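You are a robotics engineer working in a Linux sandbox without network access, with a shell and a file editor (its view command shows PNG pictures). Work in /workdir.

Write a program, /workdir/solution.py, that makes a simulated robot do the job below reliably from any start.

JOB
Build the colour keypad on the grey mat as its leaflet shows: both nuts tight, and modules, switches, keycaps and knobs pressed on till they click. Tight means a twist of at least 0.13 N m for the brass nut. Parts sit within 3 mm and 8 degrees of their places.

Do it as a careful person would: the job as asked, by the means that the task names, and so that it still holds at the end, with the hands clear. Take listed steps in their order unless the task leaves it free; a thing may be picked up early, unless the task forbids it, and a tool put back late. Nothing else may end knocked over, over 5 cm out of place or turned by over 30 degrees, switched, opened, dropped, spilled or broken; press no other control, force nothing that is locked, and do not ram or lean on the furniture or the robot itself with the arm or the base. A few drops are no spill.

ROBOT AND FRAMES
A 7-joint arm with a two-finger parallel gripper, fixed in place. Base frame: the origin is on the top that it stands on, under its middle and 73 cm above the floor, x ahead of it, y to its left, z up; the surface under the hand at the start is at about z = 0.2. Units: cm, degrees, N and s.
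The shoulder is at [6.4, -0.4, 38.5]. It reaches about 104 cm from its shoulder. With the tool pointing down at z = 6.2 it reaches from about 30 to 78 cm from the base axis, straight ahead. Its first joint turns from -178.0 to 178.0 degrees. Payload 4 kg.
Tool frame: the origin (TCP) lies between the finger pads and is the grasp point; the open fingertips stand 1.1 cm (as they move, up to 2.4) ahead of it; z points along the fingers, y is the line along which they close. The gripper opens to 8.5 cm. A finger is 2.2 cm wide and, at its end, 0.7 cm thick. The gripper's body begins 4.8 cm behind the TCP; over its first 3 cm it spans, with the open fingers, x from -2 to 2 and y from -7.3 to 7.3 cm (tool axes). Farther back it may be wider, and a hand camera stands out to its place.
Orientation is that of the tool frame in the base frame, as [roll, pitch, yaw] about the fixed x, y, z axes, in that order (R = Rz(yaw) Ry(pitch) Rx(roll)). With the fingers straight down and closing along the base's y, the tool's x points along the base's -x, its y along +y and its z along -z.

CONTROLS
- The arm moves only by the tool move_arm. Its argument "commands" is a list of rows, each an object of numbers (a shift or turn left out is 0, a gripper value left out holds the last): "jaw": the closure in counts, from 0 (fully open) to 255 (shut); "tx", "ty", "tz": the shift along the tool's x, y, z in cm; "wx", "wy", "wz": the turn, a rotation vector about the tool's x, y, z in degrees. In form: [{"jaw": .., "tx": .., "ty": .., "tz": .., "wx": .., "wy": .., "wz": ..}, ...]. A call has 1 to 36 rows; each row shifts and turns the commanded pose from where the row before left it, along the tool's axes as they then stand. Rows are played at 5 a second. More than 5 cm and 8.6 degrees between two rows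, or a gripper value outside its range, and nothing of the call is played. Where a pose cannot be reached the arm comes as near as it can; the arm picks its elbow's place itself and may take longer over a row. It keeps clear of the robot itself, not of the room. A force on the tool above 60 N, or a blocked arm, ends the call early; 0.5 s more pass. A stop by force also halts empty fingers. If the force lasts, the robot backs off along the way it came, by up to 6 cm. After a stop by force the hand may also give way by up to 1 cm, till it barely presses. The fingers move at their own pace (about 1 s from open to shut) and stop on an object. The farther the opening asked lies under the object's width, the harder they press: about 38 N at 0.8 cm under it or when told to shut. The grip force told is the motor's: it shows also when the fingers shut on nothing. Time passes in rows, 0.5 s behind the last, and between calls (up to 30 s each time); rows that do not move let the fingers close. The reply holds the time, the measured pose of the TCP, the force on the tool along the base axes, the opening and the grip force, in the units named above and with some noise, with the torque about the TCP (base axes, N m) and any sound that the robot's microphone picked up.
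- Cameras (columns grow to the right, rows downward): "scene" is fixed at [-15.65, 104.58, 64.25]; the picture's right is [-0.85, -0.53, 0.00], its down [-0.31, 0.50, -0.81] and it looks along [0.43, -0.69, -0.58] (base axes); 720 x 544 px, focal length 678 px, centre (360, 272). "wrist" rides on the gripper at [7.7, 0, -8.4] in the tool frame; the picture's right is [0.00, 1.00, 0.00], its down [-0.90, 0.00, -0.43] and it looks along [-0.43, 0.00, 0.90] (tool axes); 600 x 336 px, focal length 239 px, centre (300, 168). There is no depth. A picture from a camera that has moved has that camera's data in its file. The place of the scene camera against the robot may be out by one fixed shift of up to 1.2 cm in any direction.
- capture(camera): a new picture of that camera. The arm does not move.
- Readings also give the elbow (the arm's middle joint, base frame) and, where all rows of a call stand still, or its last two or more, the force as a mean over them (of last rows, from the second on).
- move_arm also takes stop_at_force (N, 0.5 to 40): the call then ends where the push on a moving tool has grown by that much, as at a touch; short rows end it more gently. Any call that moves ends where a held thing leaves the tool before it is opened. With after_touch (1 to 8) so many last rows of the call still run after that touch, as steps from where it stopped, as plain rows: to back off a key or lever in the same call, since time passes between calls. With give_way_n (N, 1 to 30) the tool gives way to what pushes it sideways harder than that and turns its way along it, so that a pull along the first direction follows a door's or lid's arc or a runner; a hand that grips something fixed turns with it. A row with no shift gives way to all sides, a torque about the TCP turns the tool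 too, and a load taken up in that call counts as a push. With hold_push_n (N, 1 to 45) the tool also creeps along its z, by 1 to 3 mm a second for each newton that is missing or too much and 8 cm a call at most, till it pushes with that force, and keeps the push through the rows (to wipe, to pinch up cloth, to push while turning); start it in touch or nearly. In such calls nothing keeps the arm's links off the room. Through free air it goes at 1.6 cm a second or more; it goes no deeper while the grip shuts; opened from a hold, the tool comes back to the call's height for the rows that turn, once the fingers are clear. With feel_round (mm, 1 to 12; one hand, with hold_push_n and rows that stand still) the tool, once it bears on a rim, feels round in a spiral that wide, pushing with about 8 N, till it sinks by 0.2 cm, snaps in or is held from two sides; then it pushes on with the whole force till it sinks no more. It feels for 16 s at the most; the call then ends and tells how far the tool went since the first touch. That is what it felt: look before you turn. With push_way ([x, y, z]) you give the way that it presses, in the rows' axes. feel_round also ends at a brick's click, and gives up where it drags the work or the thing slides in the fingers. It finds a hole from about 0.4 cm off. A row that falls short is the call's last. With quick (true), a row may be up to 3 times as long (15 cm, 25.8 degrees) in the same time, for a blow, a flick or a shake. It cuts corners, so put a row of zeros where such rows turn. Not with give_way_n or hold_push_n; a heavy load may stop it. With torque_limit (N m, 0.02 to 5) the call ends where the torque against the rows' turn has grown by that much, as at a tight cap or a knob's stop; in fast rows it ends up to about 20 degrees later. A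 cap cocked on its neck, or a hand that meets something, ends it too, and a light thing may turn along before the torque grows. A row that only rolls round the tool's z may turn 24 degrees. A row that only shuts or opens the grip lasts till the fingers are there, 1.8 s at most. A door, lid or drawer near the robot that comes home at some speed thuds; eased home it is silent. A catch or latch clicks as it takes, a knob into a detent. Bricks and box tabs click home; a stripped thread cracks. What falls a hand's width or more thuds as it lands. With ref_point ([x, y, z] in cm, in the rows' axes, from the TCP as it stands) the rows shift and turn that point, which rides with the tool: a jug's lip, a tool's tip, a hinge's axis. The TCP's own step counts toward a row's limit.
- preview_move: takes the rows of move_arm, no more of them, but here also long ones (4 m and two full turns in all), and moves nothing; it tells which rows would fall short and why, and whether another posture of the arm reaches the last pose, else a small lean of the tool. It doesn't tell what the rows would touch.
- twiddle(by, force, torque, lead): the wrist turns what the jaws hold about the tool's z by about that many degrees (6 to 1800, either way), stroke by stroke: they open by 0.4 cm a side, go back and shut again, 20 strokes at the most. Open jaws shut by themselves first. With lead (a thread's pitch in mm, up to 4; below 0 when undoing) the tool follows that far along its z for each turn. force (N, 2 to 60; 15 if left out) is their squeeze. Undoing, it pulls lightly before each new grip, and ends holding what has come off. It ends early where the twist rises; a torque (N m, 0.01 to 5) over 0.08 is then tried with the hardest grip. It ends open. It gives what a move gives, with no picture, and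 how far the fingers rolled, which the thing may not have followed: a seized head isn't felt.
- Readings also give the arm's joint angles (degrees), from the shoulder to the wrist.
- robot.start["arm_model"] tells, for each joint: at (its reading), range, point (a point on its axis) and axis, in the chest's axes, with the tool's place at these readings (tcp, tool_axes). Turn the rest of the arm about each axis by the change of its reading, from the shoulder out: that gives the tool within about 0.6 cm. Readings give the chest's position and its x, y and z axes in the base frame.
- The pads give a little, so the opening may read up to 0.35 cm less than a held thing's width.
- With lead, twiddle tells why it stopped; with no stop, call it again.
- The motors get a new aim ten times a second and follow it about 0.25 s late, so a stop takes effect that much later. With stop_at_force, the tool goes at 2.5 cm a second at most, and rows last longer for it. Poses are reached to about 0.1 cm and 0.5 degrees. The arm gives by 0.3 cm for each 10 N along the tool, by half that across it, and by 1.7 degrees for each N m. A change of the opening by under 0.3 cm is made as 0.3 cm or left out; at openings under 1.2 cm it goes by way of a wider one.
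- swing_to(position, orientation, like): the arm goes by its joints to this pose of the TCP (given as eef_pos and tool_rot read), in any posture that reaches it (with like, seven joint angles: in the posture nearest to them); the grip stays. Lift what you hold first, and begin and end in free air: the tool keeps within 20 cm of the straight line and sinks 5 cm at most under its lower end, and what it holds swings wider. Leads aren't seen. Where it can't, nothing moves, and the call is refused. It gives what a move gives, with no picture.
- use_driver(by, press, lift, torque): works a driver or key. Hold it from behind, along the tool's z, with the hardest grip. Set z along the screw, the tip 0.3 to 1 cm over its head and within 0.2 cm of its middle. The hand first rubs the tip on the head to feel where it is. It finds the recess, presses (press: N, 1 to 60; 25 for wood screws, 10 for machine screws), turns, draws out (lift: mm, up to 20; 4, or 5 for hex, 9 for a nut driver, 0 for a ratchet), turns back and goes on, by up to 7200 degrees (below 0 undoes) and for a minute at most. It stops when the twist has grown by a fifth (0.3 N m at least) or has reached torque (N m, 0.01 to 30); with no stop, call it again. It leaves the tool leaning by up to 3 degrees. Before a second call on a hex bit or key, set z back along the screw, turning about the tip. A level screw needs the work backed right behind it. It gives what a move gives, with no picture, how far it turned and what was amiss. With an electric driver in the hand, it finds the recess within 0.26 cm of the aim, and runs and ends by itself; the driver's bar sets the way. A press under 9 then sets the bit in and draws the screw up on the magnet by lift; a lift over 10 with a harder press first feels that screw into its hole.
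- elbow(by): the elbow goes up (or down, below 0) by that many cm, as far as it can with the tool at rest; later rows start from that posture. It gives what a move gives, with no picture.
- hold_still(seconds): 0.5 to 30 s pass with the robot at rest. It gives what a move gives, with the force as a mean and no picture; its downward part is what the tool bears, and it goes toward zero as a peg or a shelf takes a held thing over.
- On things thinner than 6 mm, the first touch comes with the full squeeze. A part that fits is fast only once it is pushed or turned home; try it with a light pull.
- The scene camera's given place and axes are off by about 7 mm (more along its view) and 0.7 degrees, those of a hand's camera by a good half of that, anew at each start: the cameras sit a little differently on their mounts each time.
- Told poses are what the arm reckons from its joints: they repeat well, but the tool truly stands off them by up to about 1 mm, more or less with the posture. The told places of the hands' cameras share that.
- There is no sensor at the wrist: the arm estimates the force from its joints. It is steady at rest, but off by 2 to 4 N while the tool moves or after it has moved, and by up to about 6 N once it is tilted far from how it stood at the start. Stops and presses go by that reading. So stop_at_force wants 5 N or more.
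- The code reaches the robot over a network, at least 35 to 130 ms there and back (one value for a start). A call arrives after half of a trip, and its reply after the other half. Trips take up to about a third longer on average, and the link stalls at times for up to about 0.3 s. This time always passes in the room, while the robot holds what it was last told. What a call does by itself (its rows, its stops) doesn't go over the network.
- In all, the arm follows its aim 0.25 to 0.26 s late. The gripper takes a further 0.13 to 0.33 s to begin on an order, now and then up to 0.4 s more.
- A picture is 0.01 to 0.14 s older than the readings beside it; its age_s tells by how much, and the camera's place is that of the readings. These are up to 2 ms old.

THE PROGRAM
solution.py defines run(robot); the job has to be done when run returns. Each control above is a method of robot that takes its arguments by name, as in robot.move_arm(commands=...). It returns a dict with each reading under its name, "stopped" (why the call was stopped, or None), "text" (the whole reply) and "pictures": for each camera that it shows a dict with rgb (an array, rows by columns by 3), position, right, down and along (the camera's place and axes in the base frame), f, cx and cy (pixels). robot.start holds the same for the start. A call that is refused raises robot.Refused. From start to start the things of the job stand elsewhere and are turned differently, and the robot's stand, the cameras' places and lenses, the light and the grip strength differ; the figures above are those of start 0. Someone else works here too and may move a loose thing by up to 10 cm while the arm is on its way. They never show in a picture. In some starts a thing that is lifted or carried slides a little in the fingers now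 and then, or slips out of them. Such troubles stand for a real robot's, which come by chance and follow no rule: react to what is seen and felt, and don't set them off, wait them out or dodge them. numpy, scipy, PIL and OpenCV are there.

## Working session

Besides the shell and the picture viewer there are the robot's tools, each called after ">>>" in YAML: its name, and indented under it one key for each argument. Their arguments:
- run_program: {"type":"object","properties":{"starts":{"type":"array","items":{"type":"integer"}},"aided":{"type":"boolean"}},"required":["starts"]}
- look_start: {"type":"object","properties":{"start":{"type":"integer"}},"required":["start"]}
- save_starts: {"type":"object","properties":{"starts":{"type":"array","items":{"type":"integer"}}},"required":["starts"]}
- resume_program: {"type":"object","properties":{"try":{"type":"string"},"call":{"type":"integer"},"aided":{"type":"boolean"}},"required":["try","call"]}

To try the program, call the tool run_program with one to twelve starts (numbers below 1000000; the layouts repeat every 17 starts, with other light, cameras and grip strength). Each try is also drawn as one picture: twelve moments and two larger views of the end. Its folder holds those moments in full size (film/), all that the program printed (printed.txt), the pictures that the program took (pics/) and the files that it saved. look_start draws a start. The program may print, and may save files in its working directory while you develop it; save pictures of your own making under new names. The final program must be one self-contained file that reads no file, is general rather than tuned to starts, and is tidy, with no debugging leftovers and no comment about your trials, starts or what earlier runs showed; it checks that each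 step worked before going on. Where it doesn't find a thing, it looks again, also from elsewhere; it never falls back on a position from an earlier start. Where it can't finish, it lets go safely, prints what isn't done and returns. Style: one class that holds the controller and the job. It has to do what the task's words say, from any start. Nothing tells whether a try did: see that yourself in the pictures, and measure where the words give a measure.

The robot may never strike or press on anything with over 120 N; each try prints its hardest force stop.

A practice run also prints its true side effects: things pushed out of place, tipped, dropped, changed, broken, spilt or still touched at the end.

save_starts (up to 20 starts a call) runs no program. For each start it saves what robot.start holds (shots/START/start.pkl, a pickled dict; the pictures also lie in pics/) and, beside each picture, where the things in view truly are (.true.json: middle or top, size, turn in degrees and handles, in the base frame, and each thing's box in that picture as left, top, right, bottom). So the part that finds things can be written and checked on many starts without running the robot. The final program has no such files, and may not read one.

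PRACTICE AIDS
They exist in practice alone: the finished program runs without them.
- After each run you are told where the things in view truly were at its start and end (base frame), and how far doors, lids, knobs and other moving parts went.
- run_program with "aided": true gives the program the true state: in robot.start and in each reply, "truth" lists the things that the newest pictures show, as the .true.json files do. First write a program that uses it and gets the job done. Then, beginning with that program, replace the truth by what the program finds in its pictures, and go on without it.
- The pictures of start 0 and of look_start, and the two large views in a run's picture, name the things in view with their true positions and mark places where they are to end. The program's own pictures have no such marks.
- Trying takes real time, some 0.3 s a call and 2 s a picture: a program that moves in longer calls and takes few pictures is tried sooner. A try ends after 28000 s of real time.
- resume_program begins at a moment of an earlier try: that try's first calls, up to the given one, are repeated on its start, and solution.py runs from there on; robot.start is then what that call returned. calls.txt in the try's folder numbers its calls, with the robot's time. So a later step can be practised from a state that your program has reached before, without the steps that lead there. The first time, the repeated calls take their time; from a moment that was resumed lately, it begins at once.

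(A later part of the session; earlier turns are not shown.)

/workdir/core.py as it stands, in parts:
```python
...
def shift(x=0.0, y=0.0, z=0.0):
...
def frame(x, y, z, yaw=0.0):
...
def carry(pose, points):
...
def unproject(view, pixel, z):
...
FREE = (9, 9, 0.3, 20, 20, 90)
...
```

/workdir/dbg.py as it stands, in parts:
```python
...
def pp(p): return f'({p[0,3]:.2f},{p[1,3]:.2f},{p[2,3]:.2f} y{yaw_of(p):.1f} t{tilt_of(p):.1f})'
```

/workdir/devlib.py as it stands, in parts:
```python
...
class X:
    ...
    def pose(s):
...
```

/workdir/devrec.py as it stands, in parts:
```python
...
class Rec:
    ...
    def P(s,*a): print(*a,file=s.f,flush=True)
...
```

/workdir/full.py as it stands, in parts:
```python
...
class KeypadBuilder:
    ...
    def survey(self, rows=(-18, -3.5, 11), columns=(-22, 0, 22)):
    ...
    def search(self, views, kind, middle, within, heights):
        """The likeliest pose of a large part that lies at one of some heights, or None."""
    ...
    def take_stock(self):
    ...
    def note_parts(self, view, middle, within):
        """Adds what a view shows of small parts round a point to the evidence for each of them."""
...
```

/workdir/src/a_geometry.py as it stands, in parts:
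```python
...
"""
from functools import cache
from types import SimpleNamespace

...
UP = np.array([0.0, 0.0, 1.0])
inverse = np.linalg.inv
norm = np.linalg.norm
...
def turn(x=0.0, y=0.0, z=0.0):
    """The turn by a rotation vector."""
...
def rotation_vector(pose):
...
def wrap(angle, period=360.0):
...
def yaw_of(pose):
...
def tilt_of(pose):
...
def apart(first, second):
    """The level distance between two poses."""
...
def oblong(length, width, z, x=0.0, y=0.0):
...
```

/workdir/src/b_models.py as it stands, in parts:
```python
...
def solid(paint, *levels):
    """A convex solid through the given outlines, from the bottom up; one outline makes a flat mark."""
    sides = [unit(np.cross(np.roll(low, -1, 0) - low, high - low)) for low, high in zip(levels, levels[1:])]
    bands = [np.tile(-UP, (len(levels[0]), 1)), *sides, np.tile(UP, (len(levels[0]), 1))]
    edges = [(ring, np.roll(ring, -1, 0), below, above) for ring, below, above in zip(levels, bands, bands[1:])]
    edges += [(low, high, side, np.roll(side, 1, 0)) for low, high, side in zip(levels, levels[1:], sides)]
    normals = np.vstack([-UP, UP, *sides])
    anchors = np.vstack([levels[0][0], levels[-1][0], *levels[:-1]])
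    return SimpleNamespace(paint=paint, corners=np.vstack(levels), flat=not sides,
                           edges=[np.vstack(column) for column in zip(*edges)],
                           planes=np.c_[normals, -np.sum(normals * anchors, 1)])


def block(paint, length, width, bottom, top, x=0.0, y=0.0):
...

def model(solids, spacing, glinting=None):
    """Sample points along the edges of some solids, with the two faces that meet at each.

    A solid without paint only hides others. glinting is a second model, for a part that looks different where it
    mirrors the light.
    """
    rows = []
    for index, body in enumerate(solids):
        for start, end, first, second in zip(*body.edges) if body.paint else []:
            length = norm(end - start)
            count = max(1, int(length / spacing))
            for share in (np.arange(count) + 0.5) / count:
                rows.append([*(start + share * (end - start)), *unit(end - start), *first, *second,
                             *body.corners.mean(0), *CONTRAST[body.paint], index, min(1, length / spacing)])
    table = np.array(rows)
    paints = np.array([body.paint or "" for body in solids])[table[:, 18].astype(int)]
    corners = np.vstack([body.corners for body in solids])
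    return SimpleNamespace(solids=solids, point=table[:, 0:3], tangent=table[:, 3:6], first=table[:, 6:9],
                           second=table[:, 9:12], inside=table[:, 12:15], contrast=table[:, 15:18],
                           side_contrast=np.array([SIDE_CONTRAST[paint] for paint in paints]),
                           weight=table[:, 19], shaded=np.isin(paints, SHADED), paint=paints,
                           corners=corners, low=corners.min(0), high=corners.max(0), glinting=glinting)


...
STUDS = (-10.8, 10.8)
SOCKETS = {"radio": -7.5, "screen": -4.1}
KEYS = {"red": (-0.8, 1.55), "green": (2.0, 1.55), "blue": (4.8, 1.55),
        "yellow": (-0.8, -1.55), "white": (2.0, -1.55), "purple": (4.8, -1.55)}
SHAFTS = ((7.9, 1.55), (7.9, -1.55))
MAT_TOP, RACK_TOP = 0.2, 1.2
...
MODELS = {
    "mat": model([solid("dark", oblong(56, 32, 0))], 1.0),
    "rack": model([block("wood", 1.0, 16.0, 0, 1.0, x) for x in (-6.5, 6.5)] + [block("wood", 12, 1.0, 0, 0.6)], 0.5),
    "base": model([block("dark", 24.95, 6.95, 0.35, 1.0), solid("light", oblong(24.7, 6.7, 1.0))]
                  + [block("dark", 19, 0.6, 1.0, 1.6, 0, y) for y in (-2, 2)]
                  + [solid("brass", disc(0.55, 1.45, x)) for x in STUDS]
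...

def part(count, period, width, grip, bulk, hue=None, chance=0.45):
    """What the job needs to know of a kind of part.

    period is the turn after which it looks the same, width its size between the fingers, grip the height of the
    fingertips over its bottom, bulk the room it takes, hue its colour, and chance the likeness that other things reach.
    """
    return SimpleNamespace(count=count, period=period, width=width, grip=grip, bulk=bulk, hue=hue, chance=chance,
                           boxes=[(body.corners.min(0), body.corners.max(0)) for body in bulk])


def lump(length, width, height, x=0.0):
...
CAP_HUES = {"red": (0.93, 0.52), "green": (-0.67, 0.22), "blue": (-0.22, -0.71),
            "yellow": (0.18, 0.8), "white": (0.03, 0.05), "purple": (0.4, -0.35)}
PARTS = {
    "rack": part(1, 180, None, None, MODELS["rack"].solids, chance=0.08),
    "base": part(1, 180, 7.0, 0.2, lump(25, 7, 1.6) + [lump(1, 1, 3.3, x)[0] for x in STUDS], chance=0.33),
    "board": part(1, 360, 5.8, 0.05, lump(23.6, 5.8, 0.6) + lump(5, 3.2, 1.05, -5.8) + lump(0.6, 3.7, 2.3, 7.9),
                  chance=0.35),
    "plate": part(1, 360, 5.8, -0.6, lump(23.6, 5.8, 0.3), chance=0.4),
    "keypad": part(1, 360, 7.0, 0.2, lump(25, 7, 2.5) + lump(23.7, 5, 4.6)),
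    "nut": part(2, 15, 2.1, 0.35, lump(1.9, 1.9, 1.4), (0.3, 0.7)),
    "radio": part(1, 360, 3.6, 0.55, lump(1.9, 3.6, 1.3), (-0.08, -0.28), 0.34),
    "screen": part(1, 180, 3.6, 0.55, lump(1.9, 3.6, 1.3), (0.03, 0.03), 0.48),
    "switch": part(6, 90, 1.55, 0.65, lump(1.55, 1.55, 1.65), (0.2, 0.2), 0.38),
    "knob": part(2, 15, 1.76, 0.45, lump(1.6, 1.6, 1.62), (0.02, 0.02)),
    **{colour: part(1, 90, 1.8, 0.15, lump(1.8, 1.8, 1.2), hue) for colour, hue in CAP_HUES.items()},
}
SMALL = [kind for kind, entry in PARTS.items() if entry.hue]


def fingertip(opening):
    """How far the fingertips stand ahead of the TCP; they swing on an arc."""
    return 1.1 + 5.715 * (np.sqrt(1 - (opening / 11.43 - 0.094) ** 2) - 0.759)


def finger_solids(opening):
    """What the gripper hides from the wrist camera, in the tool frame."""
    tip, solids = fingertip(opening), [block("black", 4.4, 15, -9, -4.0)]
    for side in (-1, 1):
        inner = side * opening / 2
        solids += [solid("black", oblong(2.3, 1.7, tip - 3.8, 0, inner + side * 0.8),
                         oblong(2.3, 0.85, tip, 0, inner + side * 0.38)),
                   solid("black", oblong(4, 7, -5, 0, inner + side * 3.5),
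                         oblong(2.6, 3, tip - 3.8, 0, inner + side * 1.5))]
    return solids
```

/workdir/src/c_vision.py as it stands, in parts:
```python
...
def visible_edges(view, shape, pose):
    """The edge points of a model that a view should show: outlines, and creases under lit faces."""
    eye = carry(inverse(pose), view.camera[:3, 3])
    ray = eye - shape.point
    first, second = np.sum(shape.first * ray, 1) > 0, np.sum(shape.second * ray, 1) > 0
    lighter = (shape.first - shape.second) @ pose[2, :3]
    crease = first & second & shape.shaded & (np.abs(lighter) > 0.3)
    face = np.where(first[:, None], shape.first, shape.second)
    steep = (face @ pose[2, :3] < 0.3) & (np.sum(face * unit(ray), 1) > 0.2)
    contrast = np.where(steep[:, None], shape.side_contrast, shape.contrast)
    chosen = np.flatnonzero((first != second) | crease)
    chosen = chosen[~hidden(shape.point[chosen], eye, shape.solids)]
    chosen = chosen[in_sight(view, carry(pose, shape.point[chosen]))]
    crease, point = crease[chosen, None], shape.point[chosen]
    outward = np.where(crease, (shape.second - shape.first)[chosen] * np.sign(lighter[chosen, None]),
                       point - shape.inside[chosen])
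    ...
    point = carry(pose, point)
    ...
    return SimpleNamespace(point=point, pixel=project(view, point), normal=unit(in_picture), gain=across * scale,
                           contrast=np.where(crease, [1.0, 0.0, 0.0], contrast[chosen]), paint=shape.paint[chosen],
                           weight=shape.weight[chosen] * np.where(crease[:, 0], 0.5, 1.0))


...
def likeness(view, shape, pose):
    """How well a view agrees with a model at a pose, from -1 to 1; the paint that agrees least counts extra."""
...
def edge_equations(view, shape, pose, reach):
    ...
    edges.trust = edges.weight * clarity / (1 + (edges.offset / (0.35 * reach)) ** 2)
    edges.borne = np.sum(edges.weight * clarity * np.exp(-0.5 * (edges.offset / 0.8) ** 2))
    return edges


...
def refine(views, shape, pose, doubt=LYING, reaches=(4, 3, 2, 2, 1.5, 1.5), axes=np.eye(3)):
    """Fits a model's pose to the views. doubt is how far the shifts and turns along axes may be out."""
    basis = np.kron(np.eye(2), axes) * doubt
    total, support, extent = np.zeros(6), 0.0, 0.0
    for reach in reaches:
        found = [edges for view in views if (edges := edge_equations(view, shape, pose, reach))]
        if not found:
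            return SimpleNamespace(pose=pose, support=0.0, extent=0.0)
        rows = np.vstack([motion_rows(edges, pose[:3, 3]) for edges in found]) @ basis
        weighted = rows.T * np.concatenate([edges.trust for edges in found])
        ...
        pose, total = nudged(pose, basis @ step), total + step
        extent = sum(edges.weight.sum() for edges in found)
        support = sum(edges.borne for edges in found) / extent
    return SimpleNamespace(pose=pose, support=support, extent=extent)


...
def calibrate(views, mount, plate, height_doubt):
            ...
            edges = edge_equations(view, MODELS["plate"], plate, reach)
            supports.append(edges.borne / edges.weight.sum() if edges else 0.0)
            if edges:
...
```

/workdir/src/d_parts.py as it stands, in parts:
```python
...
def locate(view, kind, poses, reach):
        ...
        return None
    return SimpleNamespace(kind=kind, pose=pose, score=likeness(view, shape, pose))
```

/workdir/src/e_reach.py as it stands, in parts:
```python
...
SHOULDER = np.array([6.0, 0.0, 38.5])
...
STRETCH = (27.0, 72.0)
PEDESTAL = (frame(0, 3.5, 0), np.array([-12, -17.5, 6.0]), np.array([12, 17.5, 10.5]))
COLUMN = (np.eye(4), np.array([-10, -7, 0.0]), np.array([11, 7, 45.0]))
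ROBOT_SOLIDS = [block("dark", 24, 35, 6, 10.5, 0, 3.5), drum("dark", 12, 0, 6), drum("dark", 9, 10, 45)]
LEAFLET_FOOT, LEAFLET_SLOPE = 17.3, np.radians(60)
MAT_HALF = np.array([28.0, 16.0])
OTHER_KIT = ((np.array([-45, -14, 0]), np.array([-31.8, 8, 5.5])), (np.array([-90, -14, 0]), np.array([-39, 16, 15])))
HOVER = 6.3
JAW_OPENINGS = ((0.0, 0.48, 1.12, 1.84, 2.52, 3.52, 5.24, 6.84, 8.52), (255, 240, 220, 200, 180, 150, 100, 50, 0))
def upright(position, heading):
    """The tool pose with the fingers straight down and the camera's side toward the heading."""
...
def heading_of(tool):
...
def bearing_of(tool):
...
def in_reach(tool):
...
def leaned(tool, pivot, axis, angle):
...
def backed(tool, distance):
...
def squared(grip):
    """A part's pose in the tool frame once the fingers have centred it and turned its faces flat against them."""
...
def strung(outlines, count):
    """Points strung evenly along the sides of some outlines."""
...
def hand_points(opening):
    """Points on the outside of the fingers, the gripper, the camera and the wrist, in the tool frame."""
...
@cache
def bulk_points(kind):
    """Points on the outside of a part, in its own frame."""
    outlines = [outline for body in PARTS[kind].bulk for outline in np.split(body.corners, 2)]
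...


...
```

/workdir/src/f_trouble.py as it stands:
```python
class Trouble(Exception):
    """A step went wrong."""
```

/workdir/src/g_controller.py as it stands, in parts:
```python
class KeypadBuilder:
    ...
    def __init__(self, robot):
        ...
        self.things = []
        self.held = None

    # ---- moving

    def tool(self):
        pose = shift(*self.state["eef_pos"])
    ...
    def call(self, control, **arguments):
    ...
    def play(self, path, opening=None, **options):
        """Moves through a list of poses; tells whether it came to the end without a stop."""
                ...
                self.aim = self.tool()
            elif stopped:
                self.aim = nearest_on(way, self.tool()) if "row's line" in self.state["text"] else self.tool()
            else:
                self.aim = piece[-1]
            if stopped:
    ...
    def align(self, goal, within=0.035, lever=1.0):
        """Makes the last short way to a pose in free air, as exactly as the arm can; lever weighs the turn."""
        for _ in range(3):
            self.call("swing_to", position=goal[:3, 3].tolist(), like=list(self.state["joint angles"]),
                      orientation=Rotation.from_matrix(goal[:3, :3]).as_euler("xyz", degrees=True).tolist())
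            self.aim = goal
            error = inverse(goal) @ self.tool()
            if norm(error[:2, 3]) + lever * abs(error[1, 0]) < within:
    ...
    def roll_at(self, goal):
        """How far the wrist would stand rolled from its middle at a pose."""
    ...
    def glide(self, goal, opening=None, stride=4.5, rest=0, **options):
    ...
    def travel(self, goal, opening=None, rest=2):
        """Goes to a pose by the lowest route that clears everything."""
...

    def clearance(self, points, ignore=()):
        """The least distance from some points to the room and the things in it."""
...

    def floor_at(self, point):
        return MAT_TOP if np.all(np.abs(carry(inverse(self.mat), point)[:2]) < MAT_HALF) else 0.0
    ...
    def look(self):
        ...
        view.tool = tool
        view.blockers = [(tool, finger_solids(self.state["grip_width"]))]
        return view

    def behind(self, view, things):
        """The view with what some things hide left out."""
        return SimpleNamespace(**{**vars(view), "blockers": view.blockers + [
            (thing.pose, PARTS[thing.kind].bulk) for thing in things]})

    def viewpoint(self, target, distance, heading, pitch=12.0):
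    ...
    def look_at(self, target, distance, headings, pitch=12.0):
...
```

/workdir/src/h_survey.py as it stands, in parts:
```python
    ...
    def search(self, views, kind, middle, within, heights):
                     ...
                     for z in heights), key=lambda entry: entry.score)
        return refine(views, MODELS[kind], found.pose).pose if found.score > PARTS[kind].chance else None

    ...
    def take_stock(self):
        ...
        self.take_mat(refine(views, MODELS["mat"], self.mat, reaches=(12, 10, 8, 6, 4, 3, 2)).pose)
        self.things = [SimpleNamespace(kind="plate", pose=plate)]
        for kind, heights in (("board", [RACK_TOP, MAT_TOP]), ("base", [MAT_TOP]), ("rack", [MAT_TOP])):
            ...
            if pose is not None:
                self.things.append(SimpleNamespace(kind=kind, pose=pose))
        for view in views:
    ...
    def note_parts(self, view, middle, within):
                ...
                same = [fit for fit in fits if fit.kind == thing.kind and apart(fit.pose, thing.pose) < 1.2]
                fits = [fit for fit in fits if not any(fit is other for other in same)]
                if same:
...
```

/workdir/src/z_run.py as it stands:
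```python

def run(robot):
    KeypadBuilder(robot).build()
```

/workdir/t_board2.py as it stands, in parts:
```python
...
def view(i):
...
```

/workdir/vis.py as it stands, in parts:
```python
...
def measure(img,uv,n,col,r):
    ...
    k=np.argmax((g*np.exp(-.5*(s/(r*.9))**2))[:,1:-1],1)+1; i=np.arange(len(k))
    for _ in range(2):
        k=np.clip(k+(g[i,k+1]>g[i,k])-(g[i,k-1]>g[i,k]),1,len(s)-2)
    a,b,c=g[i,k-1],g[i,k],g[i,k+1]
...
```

```bash
cd /workdir && df -h . | tail -1 && cp -r src src_v1 && python - <<'E'
import re
def sub(f, old, new, n=1):
    s=open(f).read(); assert s.count(old)>=1, (f, old); open(f,'w').write(s.replace(old,new) if n==0 else s.replace(old,new,n))

# ---- models
f='src/b_models.py'
sub(f,'''    return SimpleNamespace(paint=paint, corners=np.vstack(levels), flat=not sides,
''','''    corners = np.vstack(levels)
    return SimpleNamespace(paint=paint, levels=levels, corners=corners, low=corners.min(0), high=corners.max(0),
                           flat=not sides,
''')
sub(f,'''def model(solids''','''def moved(solids, pose):
    return [solid(body.paint, *(carry(pose, level) for level in body.levels)) for body in solids]


def model(solids''')
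sub(f,'''def part(count, period, width, grip, bulk, hue=None, chance=0.45):''','''def part(period, width, grip, entry, bulk, hue=None, chance=0.45):''')
sub(f,'''    period is the turn after which it looks the same, width its size between the fingers, grip the height of the
    fingertips over its bottom, bulk the room it takes, hue its colour, and chance the likeness that other things reach.
    """
    return SimpleNamespace(count=count, period=period, width=width, grip=grip, bulk=bulk, hue=hue, chance=chance,
                           boxes=[(body.corners.min(0), body.corners.max(0)) for body in bulk])
''','''    period is the turn after which it looks the same, width its size between the fingers, grip the height of the
    fingertips over its bottom, entry the height over its seat at which it can first meet the keypad, bulk the room
    it takes, hue its colour, and chance the likeness that other things reach.
    """
    return SimpleNamespace(period=period, width=width, grip=grip, entry=entry, bulk=bulk, hue=hue, chance=chance)
''')
s=open(f).read()
a=s.index('PARTS = {'); b=s.index('def fingertip')
s=s[:a]+'''PARTS = {
    "rack": part(180, None, None, None, MODELS["rack"].solids, chance=0.08),
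    "base": part(180, 7.0, 0.2, None, lump(25, 7, 1.6) + [lump(1, 1, 3.3, x)[0] for x in STUDS], chance=0.33),
    "board": part(360, 5.8, 0.05, 1.7, lump(23.6, 5.8, 0.6) + lump(5, 3.2, 1.05, -5.8) + lump(0.6, 3.7, 2.3, 7.9),
                  chance=0.35),
    "plate": part(360, 5.8, -0.6, 1.7, lump(23.6, 5.8, 0.3), chance=0.4),
    "nut": part(15, 2.1, 0.35, 0.8, lump(1.9, 1.9, 1.4), (0.3, 0.7)),
    "radio": part(360, 3.6, 0.55, 0.65, lump(1.9, 3.6, 1.3), (-0.08, -0.28), 0.34),
    "screen": part(180, 3.6, 0.55, 0.65, lump(1.9, 3.6, 1.3), (0.03, 0.03), 0.48),
    "switch": part(90, 1.55, 0.65, 0.5, lump(1.55, 1.55, 1.65), (0.2, 0.2), 0.38),
    "knob": part(15, 1.76, 0.45, 1.15, lump(1.6, 1.6, 1.62), (0.02, 0.02)),
    **{colour: part(90, 1.8, 0.15, 0.4, lump(1.8, 1.8, 1.2), hue) for colour, hue in CAP_HUES.items()},
}
SMALL = [kind for kind, entry in PARTS.items() if entry.hue]

# The leaflet's steps: each part with its seat in the keypad's frame.
STEPS = [SimpleNamespace(kind=kind, seat=shift(*at)) for kind, *at in (
    ("base", 0, 0, 0), ("board", 0, 0, 1.6), ("plate", 0, 0, 2.2),
    *(("nut", x, 0, 2.5) for x in STUDS),
    *((kind, x, 0, 2.02) for kind, x in SOCKETS.items()),
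    *(("switch", *at, 2.0) for at in KEYS.values()),
    *((colour, *at, 3.3) for colour, at in KEYS.items()),
    *(("knob", *at, 2.75) for at in SHAFTS))]


class Thing(SimpleNamespace):
    """Something that is thought to lie at a pose; merit is the evidence for it, score its last likeness."""

    __eq__ = object.__eq__

    def __init__(self, kind=None, pose=None, score=0.0, merit=1.0):
        super().__init__(kind=kind, pose=pose, score=score, merit=merit, bulk=kind and PARTS[kind].bulk)


'''+s[b:]
open(f,'w').write(s)

# ---- vision: support by direction
f='src/c_vision.py'
sub(f,'''                           contrast=np.where(crease, [1.0, 0.0, 0.0], contrast[chosen]), paint=shape.paint[chosen],
''','''                           contrast=np.where(crease, [1.0, 0.0, 0.0], contrast[chosen]), paint=shape.paint[chosen],
                           course=shape.tangent[chosen, :2] ** 2,
''')
sub(f,'''    edges.borne = np.sum(edges.weight * clarity * np.exp(-0.5 * (edges.offset / 0.8) ** 2))
''','''    edges.borne = edges.weight * clarity * np.exp(-0.5 * (edges.offset / 0.8) ** 2)
''')
sub(f,'''    """Fits a model's pose to the views. doubt is how far the shifts and turns along axes may be out."""
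    basis = np.kron(np.eye(2), axes) * doubt
    total, support, extent = np.zeros(6), 0.0, 0.0
''','''    """Fits a model's pose to the views. doubt is how far the shifts and turns along axes may be out.

    The support is the share of its edges that is borne out, along its length or its width, whichever is less.
    """
    basis = np.kron(np.eye(2), axes) * doubt
    total, found = np.zeros(6), []
''')
sub(f,'''            return SimpleNamespace(pose=pose, support=0.0, extent=0.0)
''','''            return SimpleNamespace(pose=pose, support=0.0)
''')
sub(f,'''        extent = sum(edges.weight.sum() for edges in found)
        support = sum(edges.borne for edges in found) / extent
    return SimpleNamespace(pose=pose, support=support, extent=extent)
''','''    support = sum(edges.borne @ edges.course for edges in found) / sum(
        edges.weight @ edges.course + 0.5 for edges in found)
    return SimpleNamespace(pose=pose, support=support.min())


def refine_long(views, shape, pose):
    """Fits a long part that may be out by up to a centimetre along its length."""
    fits = [refine(views, shape, pose @ shift(along)) for along in (0, -0.4, 0.4, -0.8, 0.8)]
    return refine(views, shape, max(fits, key=lambda fit: fit.support).pose)
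''')
sub(f,'''supports.append(edges.borne / edges.weight.sum() if edges else 0.0)''','''supports.append(edges.borne.sum() / edges.weight.sum() if edges else 0.0)''')

f='src/d_parts.py'
sub(f,'''SimpleNamespace(kind=kind, pose=pose, score=likeness(view, shape, pose))''','''Thing(kind, pose, likeness(view, shape, pose))''')

# ---- reach
f='src/e_reach.py'
sub(f,'''PEDESTAL = (frame(0, 3.5, 0), np.array([-12, -17.5, 6.0]), np.array([12, 17.5, 10.5]))
COLUMN = (np.eye(4), np.array([-10, -7, 0.0]), np.array([11, 7, 45.0]))
''','''STAND = [block("dark", 24, 35, 6, 10.5, 0, 3.5), block("dark", 21, 14, 0, 45, 0.5)]
''')
sub(f,'''OTHER_KIT = ((np.array([-45, -14, 0]), np.array([-31.8, 8, 5.5])), (np.array([-90, -14, 0]), np.array([-39, 16, 15])))
''','''OTHER_KIT = [block("dark", 13.2, 22, 0, 5.5, -38.4, -3), block("dark", 51, 30, 0, 15, -64.5, 1)]
''')
s=open(f).read()
a=s.index('@cache\ndef bulk_points')
s=s[:a]+'''def bulk_points(thing):
    """Points on the outside of a thing, in its own frame."""
    return np.vstack([strung(body.levels, 5 if norm(body.high - body.low) < 8 else 30) for body in thing.bulk])


def distances(points, pose, solids):
    """The signed distance of each point from the nearest of the boxes round some solids."""
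    low, high = np.array([body.low for body in solids]), np.array([body.high for body in solids])
    outside = np.abs(carry(inverse(pose), points)[:, None] - (low + high) / 2) - (high - low) / 2
    return (norm(outside.clip(0), axis=2) + outside.max(2).clip(max=0)).min(1)


'''
open(f,'w').write(s)

open('src/f_trouble.py','w').write('''class Trouble(Exception):
    """A step went wrong."""


class Slip(Trouble):
    """The held thing has left the fingers."""


''')

f='src/g_controller.py'
sub(f,'''        self.held = None

    # ---- moving''','''        self.held = None
        self.keypad = None
        self.done = []

    # ---- moving''')
sub(f,'''            if stopped:
                return False
        return True
''','''            self.check_hold()
            if stopped:
                return False
        return True

    def check_hold(self):
        if self.held and (self.state["grip_width"] < PARTS[self.held.kind].width - 0.7
                          or "left the tool" in (self.state["stopped"] or "")):
            raise Slip(f"the {self.held.kind} slipped out of the fingers")
''')
sub(f,'''        for _ in range(3):
            self.call("swing_to"''','''        for _ in range(2):
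            self.call("swing_to"''')
sub(f,'''            self.aim = goal
            error =''','''            self.aim = self.tool() if self.state["stopped"] else goal
            self.check_hold()
            error =''')
s=open(f).read()
a=s.index('    def clearance('); b=s.index('    def floor_at')
s=s[:a]+'''    def clearances(self, points, ignore=()):
        """How far each of some points is from the room and the things in it."""
        if self.mat is None:
            return np.full(len(points), np.inf)
        on_mat = carry(inverse(self.mat), points)
        leaflet = (LEAFLET_FOOT - on_mat[:, 1]) * np.sin(LEAFLET_SLOPE) + on_mat[:, 2] * np.cos(LEAFLET_SLOPE)
        low, high = points.min(0) - 5, points.max(0) + 5
        near = [thing for thing in self.things if thing not in ignore and (
            thing.kind not in SMALL or np.all((low < thing.pose[:3, 3]) & (thing.pose[:3, 3] < high)))]
        return np.min([leaflet, distances(points, np.eye(4), STAND), distances(points, self.mat, OTHER_KIT),
                       *(distances(points, thing.pose, thing.bulk) for thing in near)], axis=0)

    def room(self, tool, opening, ignore=()):
        """The clearance of the hand and what it holds."""
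        points = hand_points(round(opening, 1))
        if self.held:
            points = np.vstack([points, carry(self.held.grip, self.held.points)])
        return self.clearances(carry(tool, points), ignore).min()

'''+s[b:]
s=s.replace('''        return SimpleNamespace(**{**vars(view), "blockers": view.blockers + [
            (thing.pose, PARTS[thing.kind].bulk) for thing in things]})
''','''        return SimpleNamespace(**{**vars(view), "blockers": view.blockers + [
            (thing.pose, thing.bulk) for thing in things]})
''')
s=s.replace('''        view.blockers = [(tool, finger_solids(self.state["grip_width"]))]
''','''        view.blockers = [(tool, finger_solids(self.state["grip_width"]))]
        if self.held:
            view.blockers.append((tool @ self.held.grip, self.held.bulk))
''')
open(f,'w').write(s)

f='src/h_survey.py'
sub(f,'''[SimpleNamespace(kind="plate", pose=plate)]''','''[Thing("plate", plate)]''')
sub(f,'''SimpleNamespace(kind=kind, pose=pose)''','''Thing(kind, pose)''')
sub(f,'''return refine(views, MODELS[kind], found.pose).pose if''','''return refine_long(views, MODELS[kind], found.pose).pose if''')
sub(f,'''fits = [fit for fit in fits if not any(fit is other for other in same)]''','''fits = [fit for fit in fits if fit not in same]''')
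E
python - <<'E'
from types import SimpleNamespace
class T(SimpleNamespace):
    __eq__=object.__eq__
a,b=T(x=1),T(x=1)
print(a==b, a in [b], a in [a], a!=b)
E
```

```text
/dev/vda        252G  2.0G   80G   3% /
False False True False
```

```bash
cd /workdir && python - <<'E'
def sub(f, old, new, n=1):
    s=open(f).read(); assert s.count(old)>=1, (f, old); open(f,'w').write(s.replace(old,new,n))
sub('src/a_geometry.py','from functools import cache\n','from dataclasses import dataclass\nfrom functools import cache\n')
f='src/b_models.py'
s=open(f).read(); a=s.index('class Thing'); b=s.index('def fingertip')
s=s[:a]+'''@dataclass(eq=False)
class Thing:
    """Something that is thought to lie at a pose; score is its last likeness, merit all the evidence for it."""

    kind: str
    pose: np.ndarray
    score: float = 0.0
    merit: float = 1.0
    grip: np.ndarray = None

    def __post_init__(self):
        self.bulk = PARTS[self.kind].bulk


'''+s[b:]
open(f,'w').write(s)
sub('src/g_controller.py','carry(self.held.grip, self.held.points)','carry(self.held.grip, bulk_points(self.held))')
E
cat > src/i_hand.py <<'E'
    # ---- picking up and putting down

    def namesakes(self, thing):
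        """A thing and every other guess at what lies in its place."""
        return [other for other in self.things if other is thing
                or thing.kind in SMALL and other.kind in SMALL and apart(other.pose, thing.pose) < 1.5]

    def forget(self, things):
        self.things = [thing for thing in self.things if thing not in things]

    def grasp_options(self, thing, yaw):
        """Ways to take a thing that is to end at some yaw on the keypad, the handiest first."""
        entry, options = PARTS[thing.kind], []
        for spin in range(0, 360, min(entry.period, 180)):
            pose = thing.pose @ turn(z=spin)
            heading = np.degrees(np.arctan2(-pose[0, 1], pose[1, 1]))
            later = abs(self.roll_at(upright(self.keypad.pose[:3, 3], yaw + spin))) if entry.period == 360 else 0
            for along in [0] if thing.kind in SMALL else np.arange(-10, 10.1, 0.5):
                centre = carry(pose, (along, 0, entry.grip + 0.5))
                straight = upright(centre + UP * (fingertip(entry.width) - 0.5), heading)
                for lean in range(-36, 37, 6):
                    tool = leaned(straight, centre, straight[:3, 1], lean)
                    lowest = carry(tool, oblong(2.2, entry.width, fingertip(entry.width)))[:, 2].min()
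                    tool = tool @ shift(z=min(0, lowest - self.floor_at(centre) - 0.05) / -tool[2, 2])
                    if in_reach(tool) and in_reach(backed(tool, 5)):
                        roll = max(abs(self.roll_at(tool)), later)
                        cost = 0.5 * abs(lean) + 8 * bool(lean) + 2 * abs(along) + roll / 60
                        options += [SimpleNamespace(tool=tool, opening=min(entry.width + 2 * gap, 8.5), spin=spin,
                                                    lean=lean, along=along, cost=cost + extra)
                                    for gap, extra in ((0.7, 0), (0.35, 3))]
        return sorted(options, key=lambda option: option.cost)

    def plan_grasp(self, thing):
        """The handiest way to take a thing that keeps the hand clear of the others, or None."""
        ignore, best = self.namesakes(thing), None
        for option in self.grasp_options(thing, yaw_of(self.keypad.pose))[:400]:
            option.room = min(self.room(backed(option.tool, back), option.opening, ignore) - 0.1 * back
                              for back in (0, 1.2, 2.5, 5))
            if option.room > 0.25:
                return option
            if option.room > (best.room if best else -0.1):
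                best = option
        return best

    def approach(self, tool, opening=None):
        """Goes to where the fingertips wait over a pose, and looks."""
        tips = carry(tool, (0, 0, fingertip(self.opening if opening is None else opening)))
        self.travel(backed(tool, max(HOVER - tips[2], 2.0) / -tool[2, 2]), opening)
        return self.look()

    def close_in(self, goal, force=9.0, stride=0.5):
        """Goes straight to a pose, feeling for anything in the way; tells whether it got there."""
        return self.glide(goal, stride=stride, rest=1, stop_at_force=force)

    def set_opening(self, opening):
        self.play([self.aim], opening)

    def check_place(self, thing, view):
        """Corrects a thing's pose by a view; tells whether it is still there."""
        if thing.kind in SMALL:
            self.note_parts(view, thing.pose[:3, 3], 6.5)
            return thing in self.things and thing.score > PARTS[thing.kind].chance - 0.08
        fit = refine_long([view], MODELS[thing.kind], thing.pose)
        self.trace("check", thing.kind, fit.support, inverse(thing.pose) @ fit.pose)
        if fit.support > 0.3:
            thing.pose = fit.pose
            self.note_parts(view, thing.pose[:3, 3], 9)
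        return fit.support > 0.3

    def pick_up(self, thing):
        """Takes a thing and lifts it clear; gives the grasp used, or None if the thing was not as expected."""
        entry = PARTS[thing.kind]
        for _ in range(3):
            plan = self.plan_grasp(thing)
            if plan is None:
                raise Trouble(f"there is no room to take the {thing.kind}")
            before = thing.pose
            if not self.check_place(thing, self.approach(plan.tool, plan.opening)):
                return None
            turned = wrap(yaw_of(thing.pose) - yaw_of(before), entry.period)
            thing.pose = thing.pose @ turn(z=yaw_of(before) + (turned if entry.period > 15 else 0) - yaw_of(thing.pose))
            plan.tool = thing.pose @ inverse(before) @ plan.tool
            room = min(self.room(backed(plan.tool, back), plan.opening, self.namesakes(thing)) for back in (0, 2))
            if apart(thing.pose, before) < 0.8 and abs(yaw_of(inverse(before) @ thing.pose)) < 8 \
                    and room > min(plan.room, 0.25) - 0.15:
                break
        else:
            return None
        self.trace("grasp", thing.kind, thing.pose, thing.score, thing.merit, plan.lean, plan.along, plan.room)
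        above = self.aim
        self.glide(backed(plan.tool, 2.2))
        arrived = self.close_in(plan.tool)
        if arrived:
            self.set_opening(0.0 if entry.width < 2.5 else entry.width - 1.5)
        if not arrived or abs(self.state["grip_width"] - entry.width + 0.1) > 0.4:
            self.set_opening(plan.opening)
            self.glide(above)
            return None
        pose = thing.pose @ turn(z=plan.spin if entry.period < 180 else 0)
        thing.grip = squared(inverse(self.tool()) @ pose)
        self.forget(self.namesakes(thing))
        self.held = thing
        self.glide(backed(self.aim, norm(above[:3, 3] - self.aim[:3, 3])), stride=1.5)
        return plan

    def release(self, rise=4.0):
        """Opens the fingers a little and draws them back."""
        width, self.held = self.state["grip_width"], None
        self.set_opening(min(width + (0.7 if width < 5 else 1.3), 8.5))
        self.glide(backed(self.aim, rise), rest=2)

    def set_down(self, poses):
        """Puts the held thing down at the first of some poses that the hand can get to."""
        thing = self.held
        for pose in poses:
            goal = pose @ inverse(thing.grip)
            if in_reach(goal) and in_reach(backed(goal, 5)) and abs(self.roll_at(goal)) < 165 and min(
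                    self.room(backed(goal, back), self.state["grip_width"] + 1) for back in (0, 2.5, 5)) > 0.4:
                break
        else:
            raise Trouble(f"there is no room to put the {thing.kind} down")
        self.trace("set down", thing.kind, pose)
        self.travel(shift(z=1.5) @ goal, rest=0)
        self.close_in(shift(z=0.03) @ goal, 6.0, 0.3)
        thing.pose, thing.merit = pose, 1.0
        self.things.append(thing)
        self.release()

    def free_poses(self, near):
        """Upright poses for a small part on free spots of the mat, the nearest to a point first."""
        spots = carry(self.mat, [(along, across, 0) for along in range(-24, 25, 2) for across in range(-13, 14, 2)])
        spots = spots[np.abs(norm(spots[:, :2] - SHOULDER[:2], axis=1) - 49) < 17]
        room = self.clearances(spots + UP)
        cost = norm(spots - near, axis=1) + 30 * (3.5 - room).clip(0)
        for spot in spots[np.argsort(cost)][:60]:
            poses = [frame(*spot, yaw) for yaw in range(0, 360, 30)]
            yield from sorted(poses, key=lambda pose: abs(self.roll_at(pose @ inverse(self.held.grip)) - self.roll))

    def put_aside(self):
        self.set_down(self.free_poses(self.aim[:3, 3]))

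    def on_the_edge(self, thing):
        """Whether a small part lies so near the mat's edge that it may stand askew."""
        return abs((np.abs(carry(inverse(self.mat), thing.pose[:3, 3])[:2]) - MAT_HALF).max()) < 1.6

    def candidates(self, kind):
        """The likely places of a kind of part, the surest first."""
        def lead(thing):
            return thing.merit - max((other.merit for other in self.namesakes(thing) if other is not thing), default=0)
        return sorted((thing for thing in self.things if thing.kind == kind and lead(thing) > 0),
                      key=lambda thing: -lead(thing))

    def look_round(self, point):
        """Notes the small parts within a hand's length of a point."""
        radial = np.degrees(np.arctan2(point[1], point[0] - SHOULDER[0]))
        for heading in (radial - 60, radial + 60):
            view = self.look_at(np.append(point[:2], 0), 22, [heading, heading + 180])
            if view:
                self.note_parts(view, point, 14)

    def find(self, kind):
        for attempt in range(3):
            if found := self.candidates(kind):
                return found[0]
            self.trace("search", kind)
            views = self.survey((-24, -10, 4, 12), (-26, -9, 9, 26))
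            if kind in SMALL:
                for view in views:
                    self.note_parts(view, unproject(view, view.centre - (0, 40), 0), 24)
            else:
                pose = self.search([self.behind(view, self.things) for view in views], kind, self.mat[:2, 3], 38,
                                   [RACK_TOP, MAT_TOP])
                if pose is not None:
                    self.things.append(Thing(kind, pose))
        raise Trouble(f"the {kind} was not found")

    def fetch(self, kind):
        """Takes a part so that it hangs straight under the fingers."""
        for _ in range(8):
            thing = self.find(kind)
            plan = self.pick_up(thing)
            if plan is None:
                self.trace("missed", kind, thing.pose, thing.score)
                self.forget([thing])
                self.look_round(thing.pose[:3, 3])
            elif kind in SMALL and (plan.lean or self.on_the_edge(thing)):
                self.put_aside()
            else:
                return
        raise Trouble(f"the {kind} could not be taken")

E
cat > src/j_keypad.py <<'E'
    # ---- the keypad

    def fit_keypad(self, views):
        """Corrects the keypad's pose by some views; tells whether they show it near where it was thought to be."""
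        top = STEPS[min(max(len(self.done) - 1, 0), 2)]
        cover = SimpleNamespace(pose=self.keypad.pose, bulk=[
            body for step in self.done[3:] for body in moved(PARTS[step.kind].bulk, step.seat)])
        fit = refine_long([self.behind(view, [cover]) for view in views], MODELS[top.kind], self.keypad.pose @ top.seat)
        self.trace("keypad", fit.support, inverse(self.keypad.pose) @ fit.pose @ inverse(top.seat))
        if fit.support > 0.25:
            self.keypad.pose = fit.pose @ inverse(top.seat)
        return fit.support > 0.25

    def measure_keypad(self):
        for _ in range(3):
            yaw = yaw_of(self.keypad.pose)
            headings = sorted((yaw - 90, yaw + 90), key=lambda heading: abs(
                self.roll_at(upright(self.keypad.pose[:3, 3], heading))))
            views = [self.look_at(carry(self.keypad.pose, (along, 0, 1)), 17, headings, 0) for along in (-5, 5)]
            if self.fit_keypad([view for view in views if view]):
                return
            top = STEPS[min(max(len(self.done) - 1, 0), 2)]
            pose = self.search(self.survey(), top.kind, self.keypad.pose[:2, 3], 20, [MAT_TOP + top.seat[2, 3]])
            if pose is not None:
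                self.keypad.pose = pose @ inverse(top.seat)
        raise Trouble("the keypad was not found")

    def suits_keypad(self, pose, margin):
        """Whether the keypad would lie wholly on the mat, with both studs where the hand can stand over them."""
        corners = carry(inverse(self.mat) @ pose, oblong(25, 7, 0))[:, :2]
        radii = norm(carry(pose, [(x, 0, 0) for x in STUDS])[:, :2] - SHOULDER[:2], axis=1)
        return np.all(np.abs(corners) < MAT_HALF - margin) and np.all(np.abs(radii - 49.5) < 21.5 - 2 * margin)

    def keypad_spot(self):
        """The best place on the mat for the keypad, and the small parts that lie in its way."""
        others = [thing for thing in self.things if thing is not self.keypad]
        outlines = [carry(thing.pose, bulk_points(thing)) * [1, 1, 0] + UP for thing in others]
        points, firsts = np.vstack(outlines), np.cumsum([0] + [len(outline) for outline in outlines[:-1]])
        best = None
        for along, across, yaw in product(range(-15, 16), np.arange(-11.5, 12, 0.5), (0, -15, 15)):
            pose = self.mat @ frame(along, across, 0, yaw)
            if self.suits_keypad(pose, 0.7):
                gaps = np.minimum.reduceat(distances(points, pose, PARTS["base"].bulk[:1]), firsts)
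                near = [thing for thing, gap in zip(others, gaps) if gap < (1.0 if thing.kind in SMALL else 1.8)]
                cost = (sum(20 if thing.kind in SMALL else 1000 for thing in near) + abs(yaw) / 5
                        + 0.2 * apart(pose, self.keypad.pose) + 2 * np.sum((2.5 - gaps).clip(0, 1.5)))
                if best is None or cost < best[0]:
                    best = cost, pose, near
        if best is None or best[0] >= 1000:
            raise Trouble("there is no room for the keypad on the mat")
        return best[1:]

    def clear_away(self, thing, spot):
        """Moves a small part to a free place outside a spot that is kept for the keypad."""
        if self.pick_up(thing):
            kept = Thing("base", spot)
            self.things.append(kept)
            try:
                self.put_aside()
            finally:
                self.forget([kept])
        else:
            self.forget([thing])
            self.look_round(thing.pose[:3, 3])

    def lay_out_keypad(self):
        """Sees to it that the keypad lies on the mat and within reach."""
        for _ in range(10):
            if self.suits_keypad(self.keypad.pose, 0.0):
                return
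            spot, in_the_way = self.keypad_spot()
            self.trace("spot", inverse(self.mat) @ spot, [thing.kind for thing in in_the_way])
            if in_the_way:
                self.clear_away(in_the_way[0], spot)
                continue
            if self.pick_up(self.keypad):
                turns = (0, 180) if not self.done[1:] else (0,)
                self.set_down(sorted((spot @ turn(z=spin) for spin in turns), key=lambda pose: abs(
                    self.roll_at(pose @ inverse(self.keypad.grip)) - self.roll)))
            self.measure_keypad()
        raise Trouble("the base could not be laid on the mat")

    # ---- fitting the parts

    def goal_for(self, step):
        """The tool pose that brings the held part to its seat; of two, the one whose camera sees more of the keypad."""
        def cost(goal):
            inward = goal[:3, 0] @ (self.keypad.pose[:3, 3] + self.keypad.pose[:3, 0] * 2 - goal[:3, 3]) > 0
            return abs(self.roll_at(goal)) - 60 * inward
        spins = (0,) if PARTS[step.kind].period == 360 else (0, 180)
        return min((self.keypad.pose @ step.seat @ turn(z=spin) @ inverse(self.held.grip) for spin in spins), key=cost)

    def height_over(self, goal):
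        return self.tool()[2, 3] - goal[2, 3]

    def fit_in_hand(self, view):
        """Where the held part sits in the fingers, and how well the view bears that out."""
        thing = self.held
        doubt = (0.3, 0.02, 0.1, 0.5, 3, 0.5) if thing.kind in SMALL else (0.5, 0.1, 0.2, 1, 3, 1)
        bare = SimpleNamespace(**{**vars(view), "blockers": view.blockers[:1]})
        fit = refine([bare], MODELS[thing.kind], view.tool @ thing.grip, doubt, axes=view.tool[:3, :3])
        grip = inverse(view.tool) @ fit.pose
        self.trace("in hand", thing.kind, fit.support, grip[:3, 3] - thing.grip[:3, 3],
                   rotation_vector(grip @ inverse(thing.grip)))
        return grip, fit.support

    def line_up(self, step):
        """Brings the held part exactly over its seat, just clear of the keypad; gives the tool's pose when seated."""
        goal, large = self.goal_for(step), step.kind not in SMALL
        if large:
            side = np.sign(carry(inverse(goal), self.aim[:3, 3])[1])
            self.travel(shift(z=4) @ goal @ shift(y=8 * side))
        else:
            self.travel(shift(z=3) @ goal)
        view, before = self.look(), self.keypad.pose
        grip, _ = self.fit_in_hand(view)
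        if large:
            self.held.grip = grip
        if not self.fit_keypad([view]) or apart(before, self.keypad.pose) > (0.2 if large else 1.0):
            self.measure_keypad()
        elif large:
            self.keypad.pose = before
        goal = self.goal_for(step)
        ready = shift(z=PARTS[step.kind].entry + 0.3) @ goal
        if apart(self.aim, ready) > 1.2:
            self.travel(shift(z=1.0) @ ready, rest=0)
        if not self.close_in(ready, 6.0):
            raise Trouble(f"the {step.kind} met something over its place")
        self.align(ready, *((0.05, 10) if large else ()))
        return goal

    def lay_on(self, step):
        """Lowers the board or the plate over the studs."""
        goal = self.line_up(step)
        loose = max(0.1, -0.05 - PARTS[step.kind].grip)
        if not self.close_in(shift(z=loose) @ goal, 6.0, 0.15) and self.height_over(goal) > loose + 0.3:
            self.play([self.aim] * 5, hold_push_n=8, feel_round=2)
            if self.height_over(goal) > loose + 0.3:
                raise Trouble(f"the {step.kind} did not go over the studs")
        self.release(5.0)
        seat = self.keypad.pose @ step.seat
        fit = refine([self.look()], MODELS[step.kind], seat, FREE)
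        self.trace("laid", fit.support, inverse(seat) @ fit.pose)
        if fit.support < 0.3 or tilt_of(fit.pose) > 2.5 or norm(fit.pose[:3, 3] - seat[:3, 3]) > 0.45:
            raise Trouble(f"the {step.kind} does not lie flat in its place")

    def screw_on(self, step):
        """Starts a nut on its stud, and turns it till it is tight."""
        goal = self.line_up(step)
        self.close_in(goal, 5.0, 0.06)
        self.trace("touch", self.height_over(goal))
        self.play([self.aim @ turn(z=20 * count) for count in range(1, 5)], hold_push_n=5)
        self.trace("started", self.height_over(goal))
        if self.height_over(goal) > 0.62:
            self.play([self.aim] * 5, hold_push_n=8, feel_round=3)
            self.trace("felt", self.height_over(goal))
        self.held, rolled = None, 0.0
        for _ in range(6):
            reply = self.call("twiddle", by=1800, force=15, torque=TIGHT, lead=0.7)
            rolled += reply["fingers rolled"]
            if reply["stopped"]:
                break
        self.trace("turned", rolled, self.height_over(goal))
        self.call("twiddle", by=60, force=15, torque=TIGHT, lead=0.7)
        self.after_nut(step)
        self.aim, self.opening = self.tool(), self.state["grip_width"]
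        self.roll = heading_of(self.aim) - bearing_of(self.aim)
        self.roll = self.state["joint angles"][6] + wrap(self.roll - self.state["joint angles"][6])
        self.glide(backed(self.aim, 4))

    def clicked(self):
        return "snap" in str(self.state.get("heard"))

    def press_on(self, step):
        """Presses a part home till it clicks."""
        goal = self.line_up(step)
        self.close_in(shift(z=-0.1) @ goal, 5.0, 0.08)
        self.trace("touch", self.height_over(goal))
        clicked = self.clicked()
        for options in ({"hold_push_n": 22}, {"hold_push_n": 30}, {"hold_push_n": 26, "feel_round": 3}):
            if not clicked:
                self.play([self.aim] * 6, **options)
                clicked = self.clicked()
                self.trace("pressed", clicked, self.height_over(goal))
        self.play([self.aim] * 4, hold_push_n=2)
        if not clicked:
            raise Trouble(f"the {step.kind} did not click home")
        self.release()

    def attempt(self, step):
        self.lay_out_keypad()
        if step.kind == "base":
            self.measure_keypad()
            if self.keypad.pose[:3, 0] @ self.mat[:3, 0] < 0:
                self.keypad.pose = self.keypad.pose @ turn(z=180)
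            return
        self.fetch(step.kind)
        {"board": self.lay_on, "plate": self.lay_on, "nut": self.screw_on}.get(step.kind, self.press_on)(step)
        self.keypad.bulk = self.keypad.bulk + moved(PARTS[step.kind].bulk, step.seat)

    def fit(self, step):
        """Does a step of the leaflet, and tries again where that goes wrong."""
        for _ in range(6):
            try:
                self.attempt(step)
            except Slip as trouble:
                self.trace("TROUBLE", trouble)
                thing, self.held = self.held, None
                self.after_slip(thing)
            except Trouble as trouble:
                self.trace("TROUBLE", trouble)
                if not self.held or step.kind not in SMALL:
                    raise
                self.glide(backed(self.aim, 3))
                self.put_aside()
            else:
                self.done.append(step)
                if step.kind in ("board", "plate"):
                    self.fit_keypad([self.look()])
                return
        raise Trouble(f"the {step.kind} could not be fitted")

    def after_slip(self, thing):
        point = carry(self.tool(), thing.grip[:3, 3])
        if thing is self.keypad:
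            self.things.append(thing)
            thing.pose = frame(*point[:2], MAT_TOP, yaw_of(self.tool() @ thing.grip))
            self.measure_keypad()
        else:
            self.look_round(point)

    def trace(self, *values):
        pass

    def after_nut(self, step):
        pass

    def build(self):
        try:
            self.take_stock()
            self.keypad = self.find("base")
            for step in STEPS:
                self.fit(step)
        except (Trouble, self.robot.Refused) as trouble:
            print(f"Stopped: {trouble}. Not done: {', '.join(step.kind for step in STEPS[len(self.done):])}.")
        self.held = None
        self.glide(shift(z=10) @ self.aim)
E
sed -i 's/^from functools import cache/from functools import cache\nfrom itertools import product/' src/a_geometry.py
sed -i 's/^HOVER = 6.3/HOVER = 6.3\nTIGHT = 0.17/' src/e_reach.py
printf '\n\ndef run(robot):\n    KeypadBuilder(robot).build()\n' > src/z_run.py
./build.sh && python -c "import full" && grep -h "twid" runs/016_start4/log.txt | cut -c1-400
cat > dev.py <<'E'
import sys,os,traceback; sys.path.insert(0,'/workdir')
from dbg import *
from devrec import Rec
def fmt(v):
    if isinstance(v,np.ndarray): return pp(v) if v.shape==(4,4) else str(v)
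    if isinstance(v,(float,np.floating)): return f'{v:.2f}'
    return str(v)
class Dev(KeypadBuilder):
    ladder=False
    def trace(s,*a): s.robot.P('>',*map(fmt,a))
    def truths(s,word): return [(t['centre'],t['yaw'],t['tilt'],t['foot_top_z']) for t in s.robot.truth or [] if word in t['name']]
    def fit(s,step):
        pickle.dump({k:v for k,v in vars(s).items() if k not in('robot','state')},open(f'st_{s.robot.n}.pkl','wb'))
        s.robot.P('=====',len(s.done),step.kind,'call',s.robot.n)
        if not s.done: s.robot.P(' '.join(k+':'+','.join(f'{t.merit*10:.0f}' for t in s.things if t.kind==k) for k in SMALL))
        super().fit(step)
    def after_slip(s,thing):
        s.slips=getattr(s,'slips',[])+[thing.kind]
        super().after_slip(thing); s.trace('truth',s.truths(thing.kind))
    def after_nut(s,step):
        if s.ladder and step is STEPS[4]:
            for T in (.17,.2,.24,.3,.4):
                s.call('twiddle',by=40,force=15,torque=T,lead=.7); s.look(); s.trace('ladder',T,s.truths('nut'))
def main(robot,cls=Dev):
    r=Rec(robot); b=cls(r)
    try: b.build()
    except Exception: r.P(traceback.format_exc()); print('CRASH',traceback.format_exc()[-300:])
    print('done',len(b.done),'slips',getattr(b,'slips',[]))
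E
cat > solution.py <<'E'
import sys; sys.path.insert(0,'/workdir')
import dev
def run(robot):
    dev.Dev.ladder=True
    dev.main(robot)
E
```

```text
#81 twid0 {'by': 1800, 'force': 15, 'torque': 0.17, 'lead': 0.7} [52.97, 23.1, 5.91] [179.7, 0.2, -174.9] F [0.7, 1.5, 0.5] Tz -0.14 w 3.15 0.0  {'fingers rolled': 880.0, 'strokes': 6} j [50, 62, 42, 92, -53, 48, -161] t198.3 r90
#83 twid0 {'by': 360, 'force': 15, 'torque': 0.17, 'lead': 0.7} [52.96, 23.11, 5.93] [180.0, 0.4, -174.6] F [-0.7, 1.0, -0.5] Tz -0.04 w 3.15 0.1  {'fingers rolled': 360.0, 'strokes': 3} j [51, 62, 43, 92, -53, 48, -160] t230.5 r121
#85 twid0 {'by': 360, 'force': 15, 'torque': 0.17, 'lead': 0.7} [53.08, 23.13, 5.86] [-179.7, 0.3, -174.7] F [1.2, -0.4, -0.2] Tz -0.08 w 3.15 0.0  {'fingers rolled': 360.0, 'strokes': 3} j [50, 62, 42, 91, -52, 48, -162] t262.1 r159
#87 twid0 {'by': 360, 'force': 15, 'torque': 0.17, 'lead': 0.7} [52.96, 23.14, 5.8] [-179.4, 0.2, -174.8] F [0.8, 1.2, 1.3] Tz -0.15 w 3.15 0.0  {'fingers rolled': 360.0, 'strokes': 3} j [51, 62, 43, 92, -52, 48, -162] t293.7 r194
#89 twid0 {'by': 360, 'force': 15, 'torque': 0.17, 'lead': 0.7} [53.01, 23.09, 5.78] [179.9, -0.6, -1.6] F [2.5, 1.2, 1.4] Tz -0.09 w 3.15 0.1 the twist at the wrist rose to the torque asked for {'fingers rolled': 181.0, 'strokes': 4} j [28, 55, 2, 91, -3, 34, -26] t328.9 r231
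#91 twid0 {'by': 60, 'force': 15, 'torque': 0.17, 'lead': 0.7} [53.02, 23.09, 5.77] [179.9, -0.6, -4.9] F [1.4, 1.0, 0.5] Tz 0.0 w 3.15 0.1 the twist at the wrist rose to the torque asked for {'fingers rolled': 1.0, 'strokes': 2} j [28, 55, 3, 91, -4, 34, -28] t340.8 r245
```

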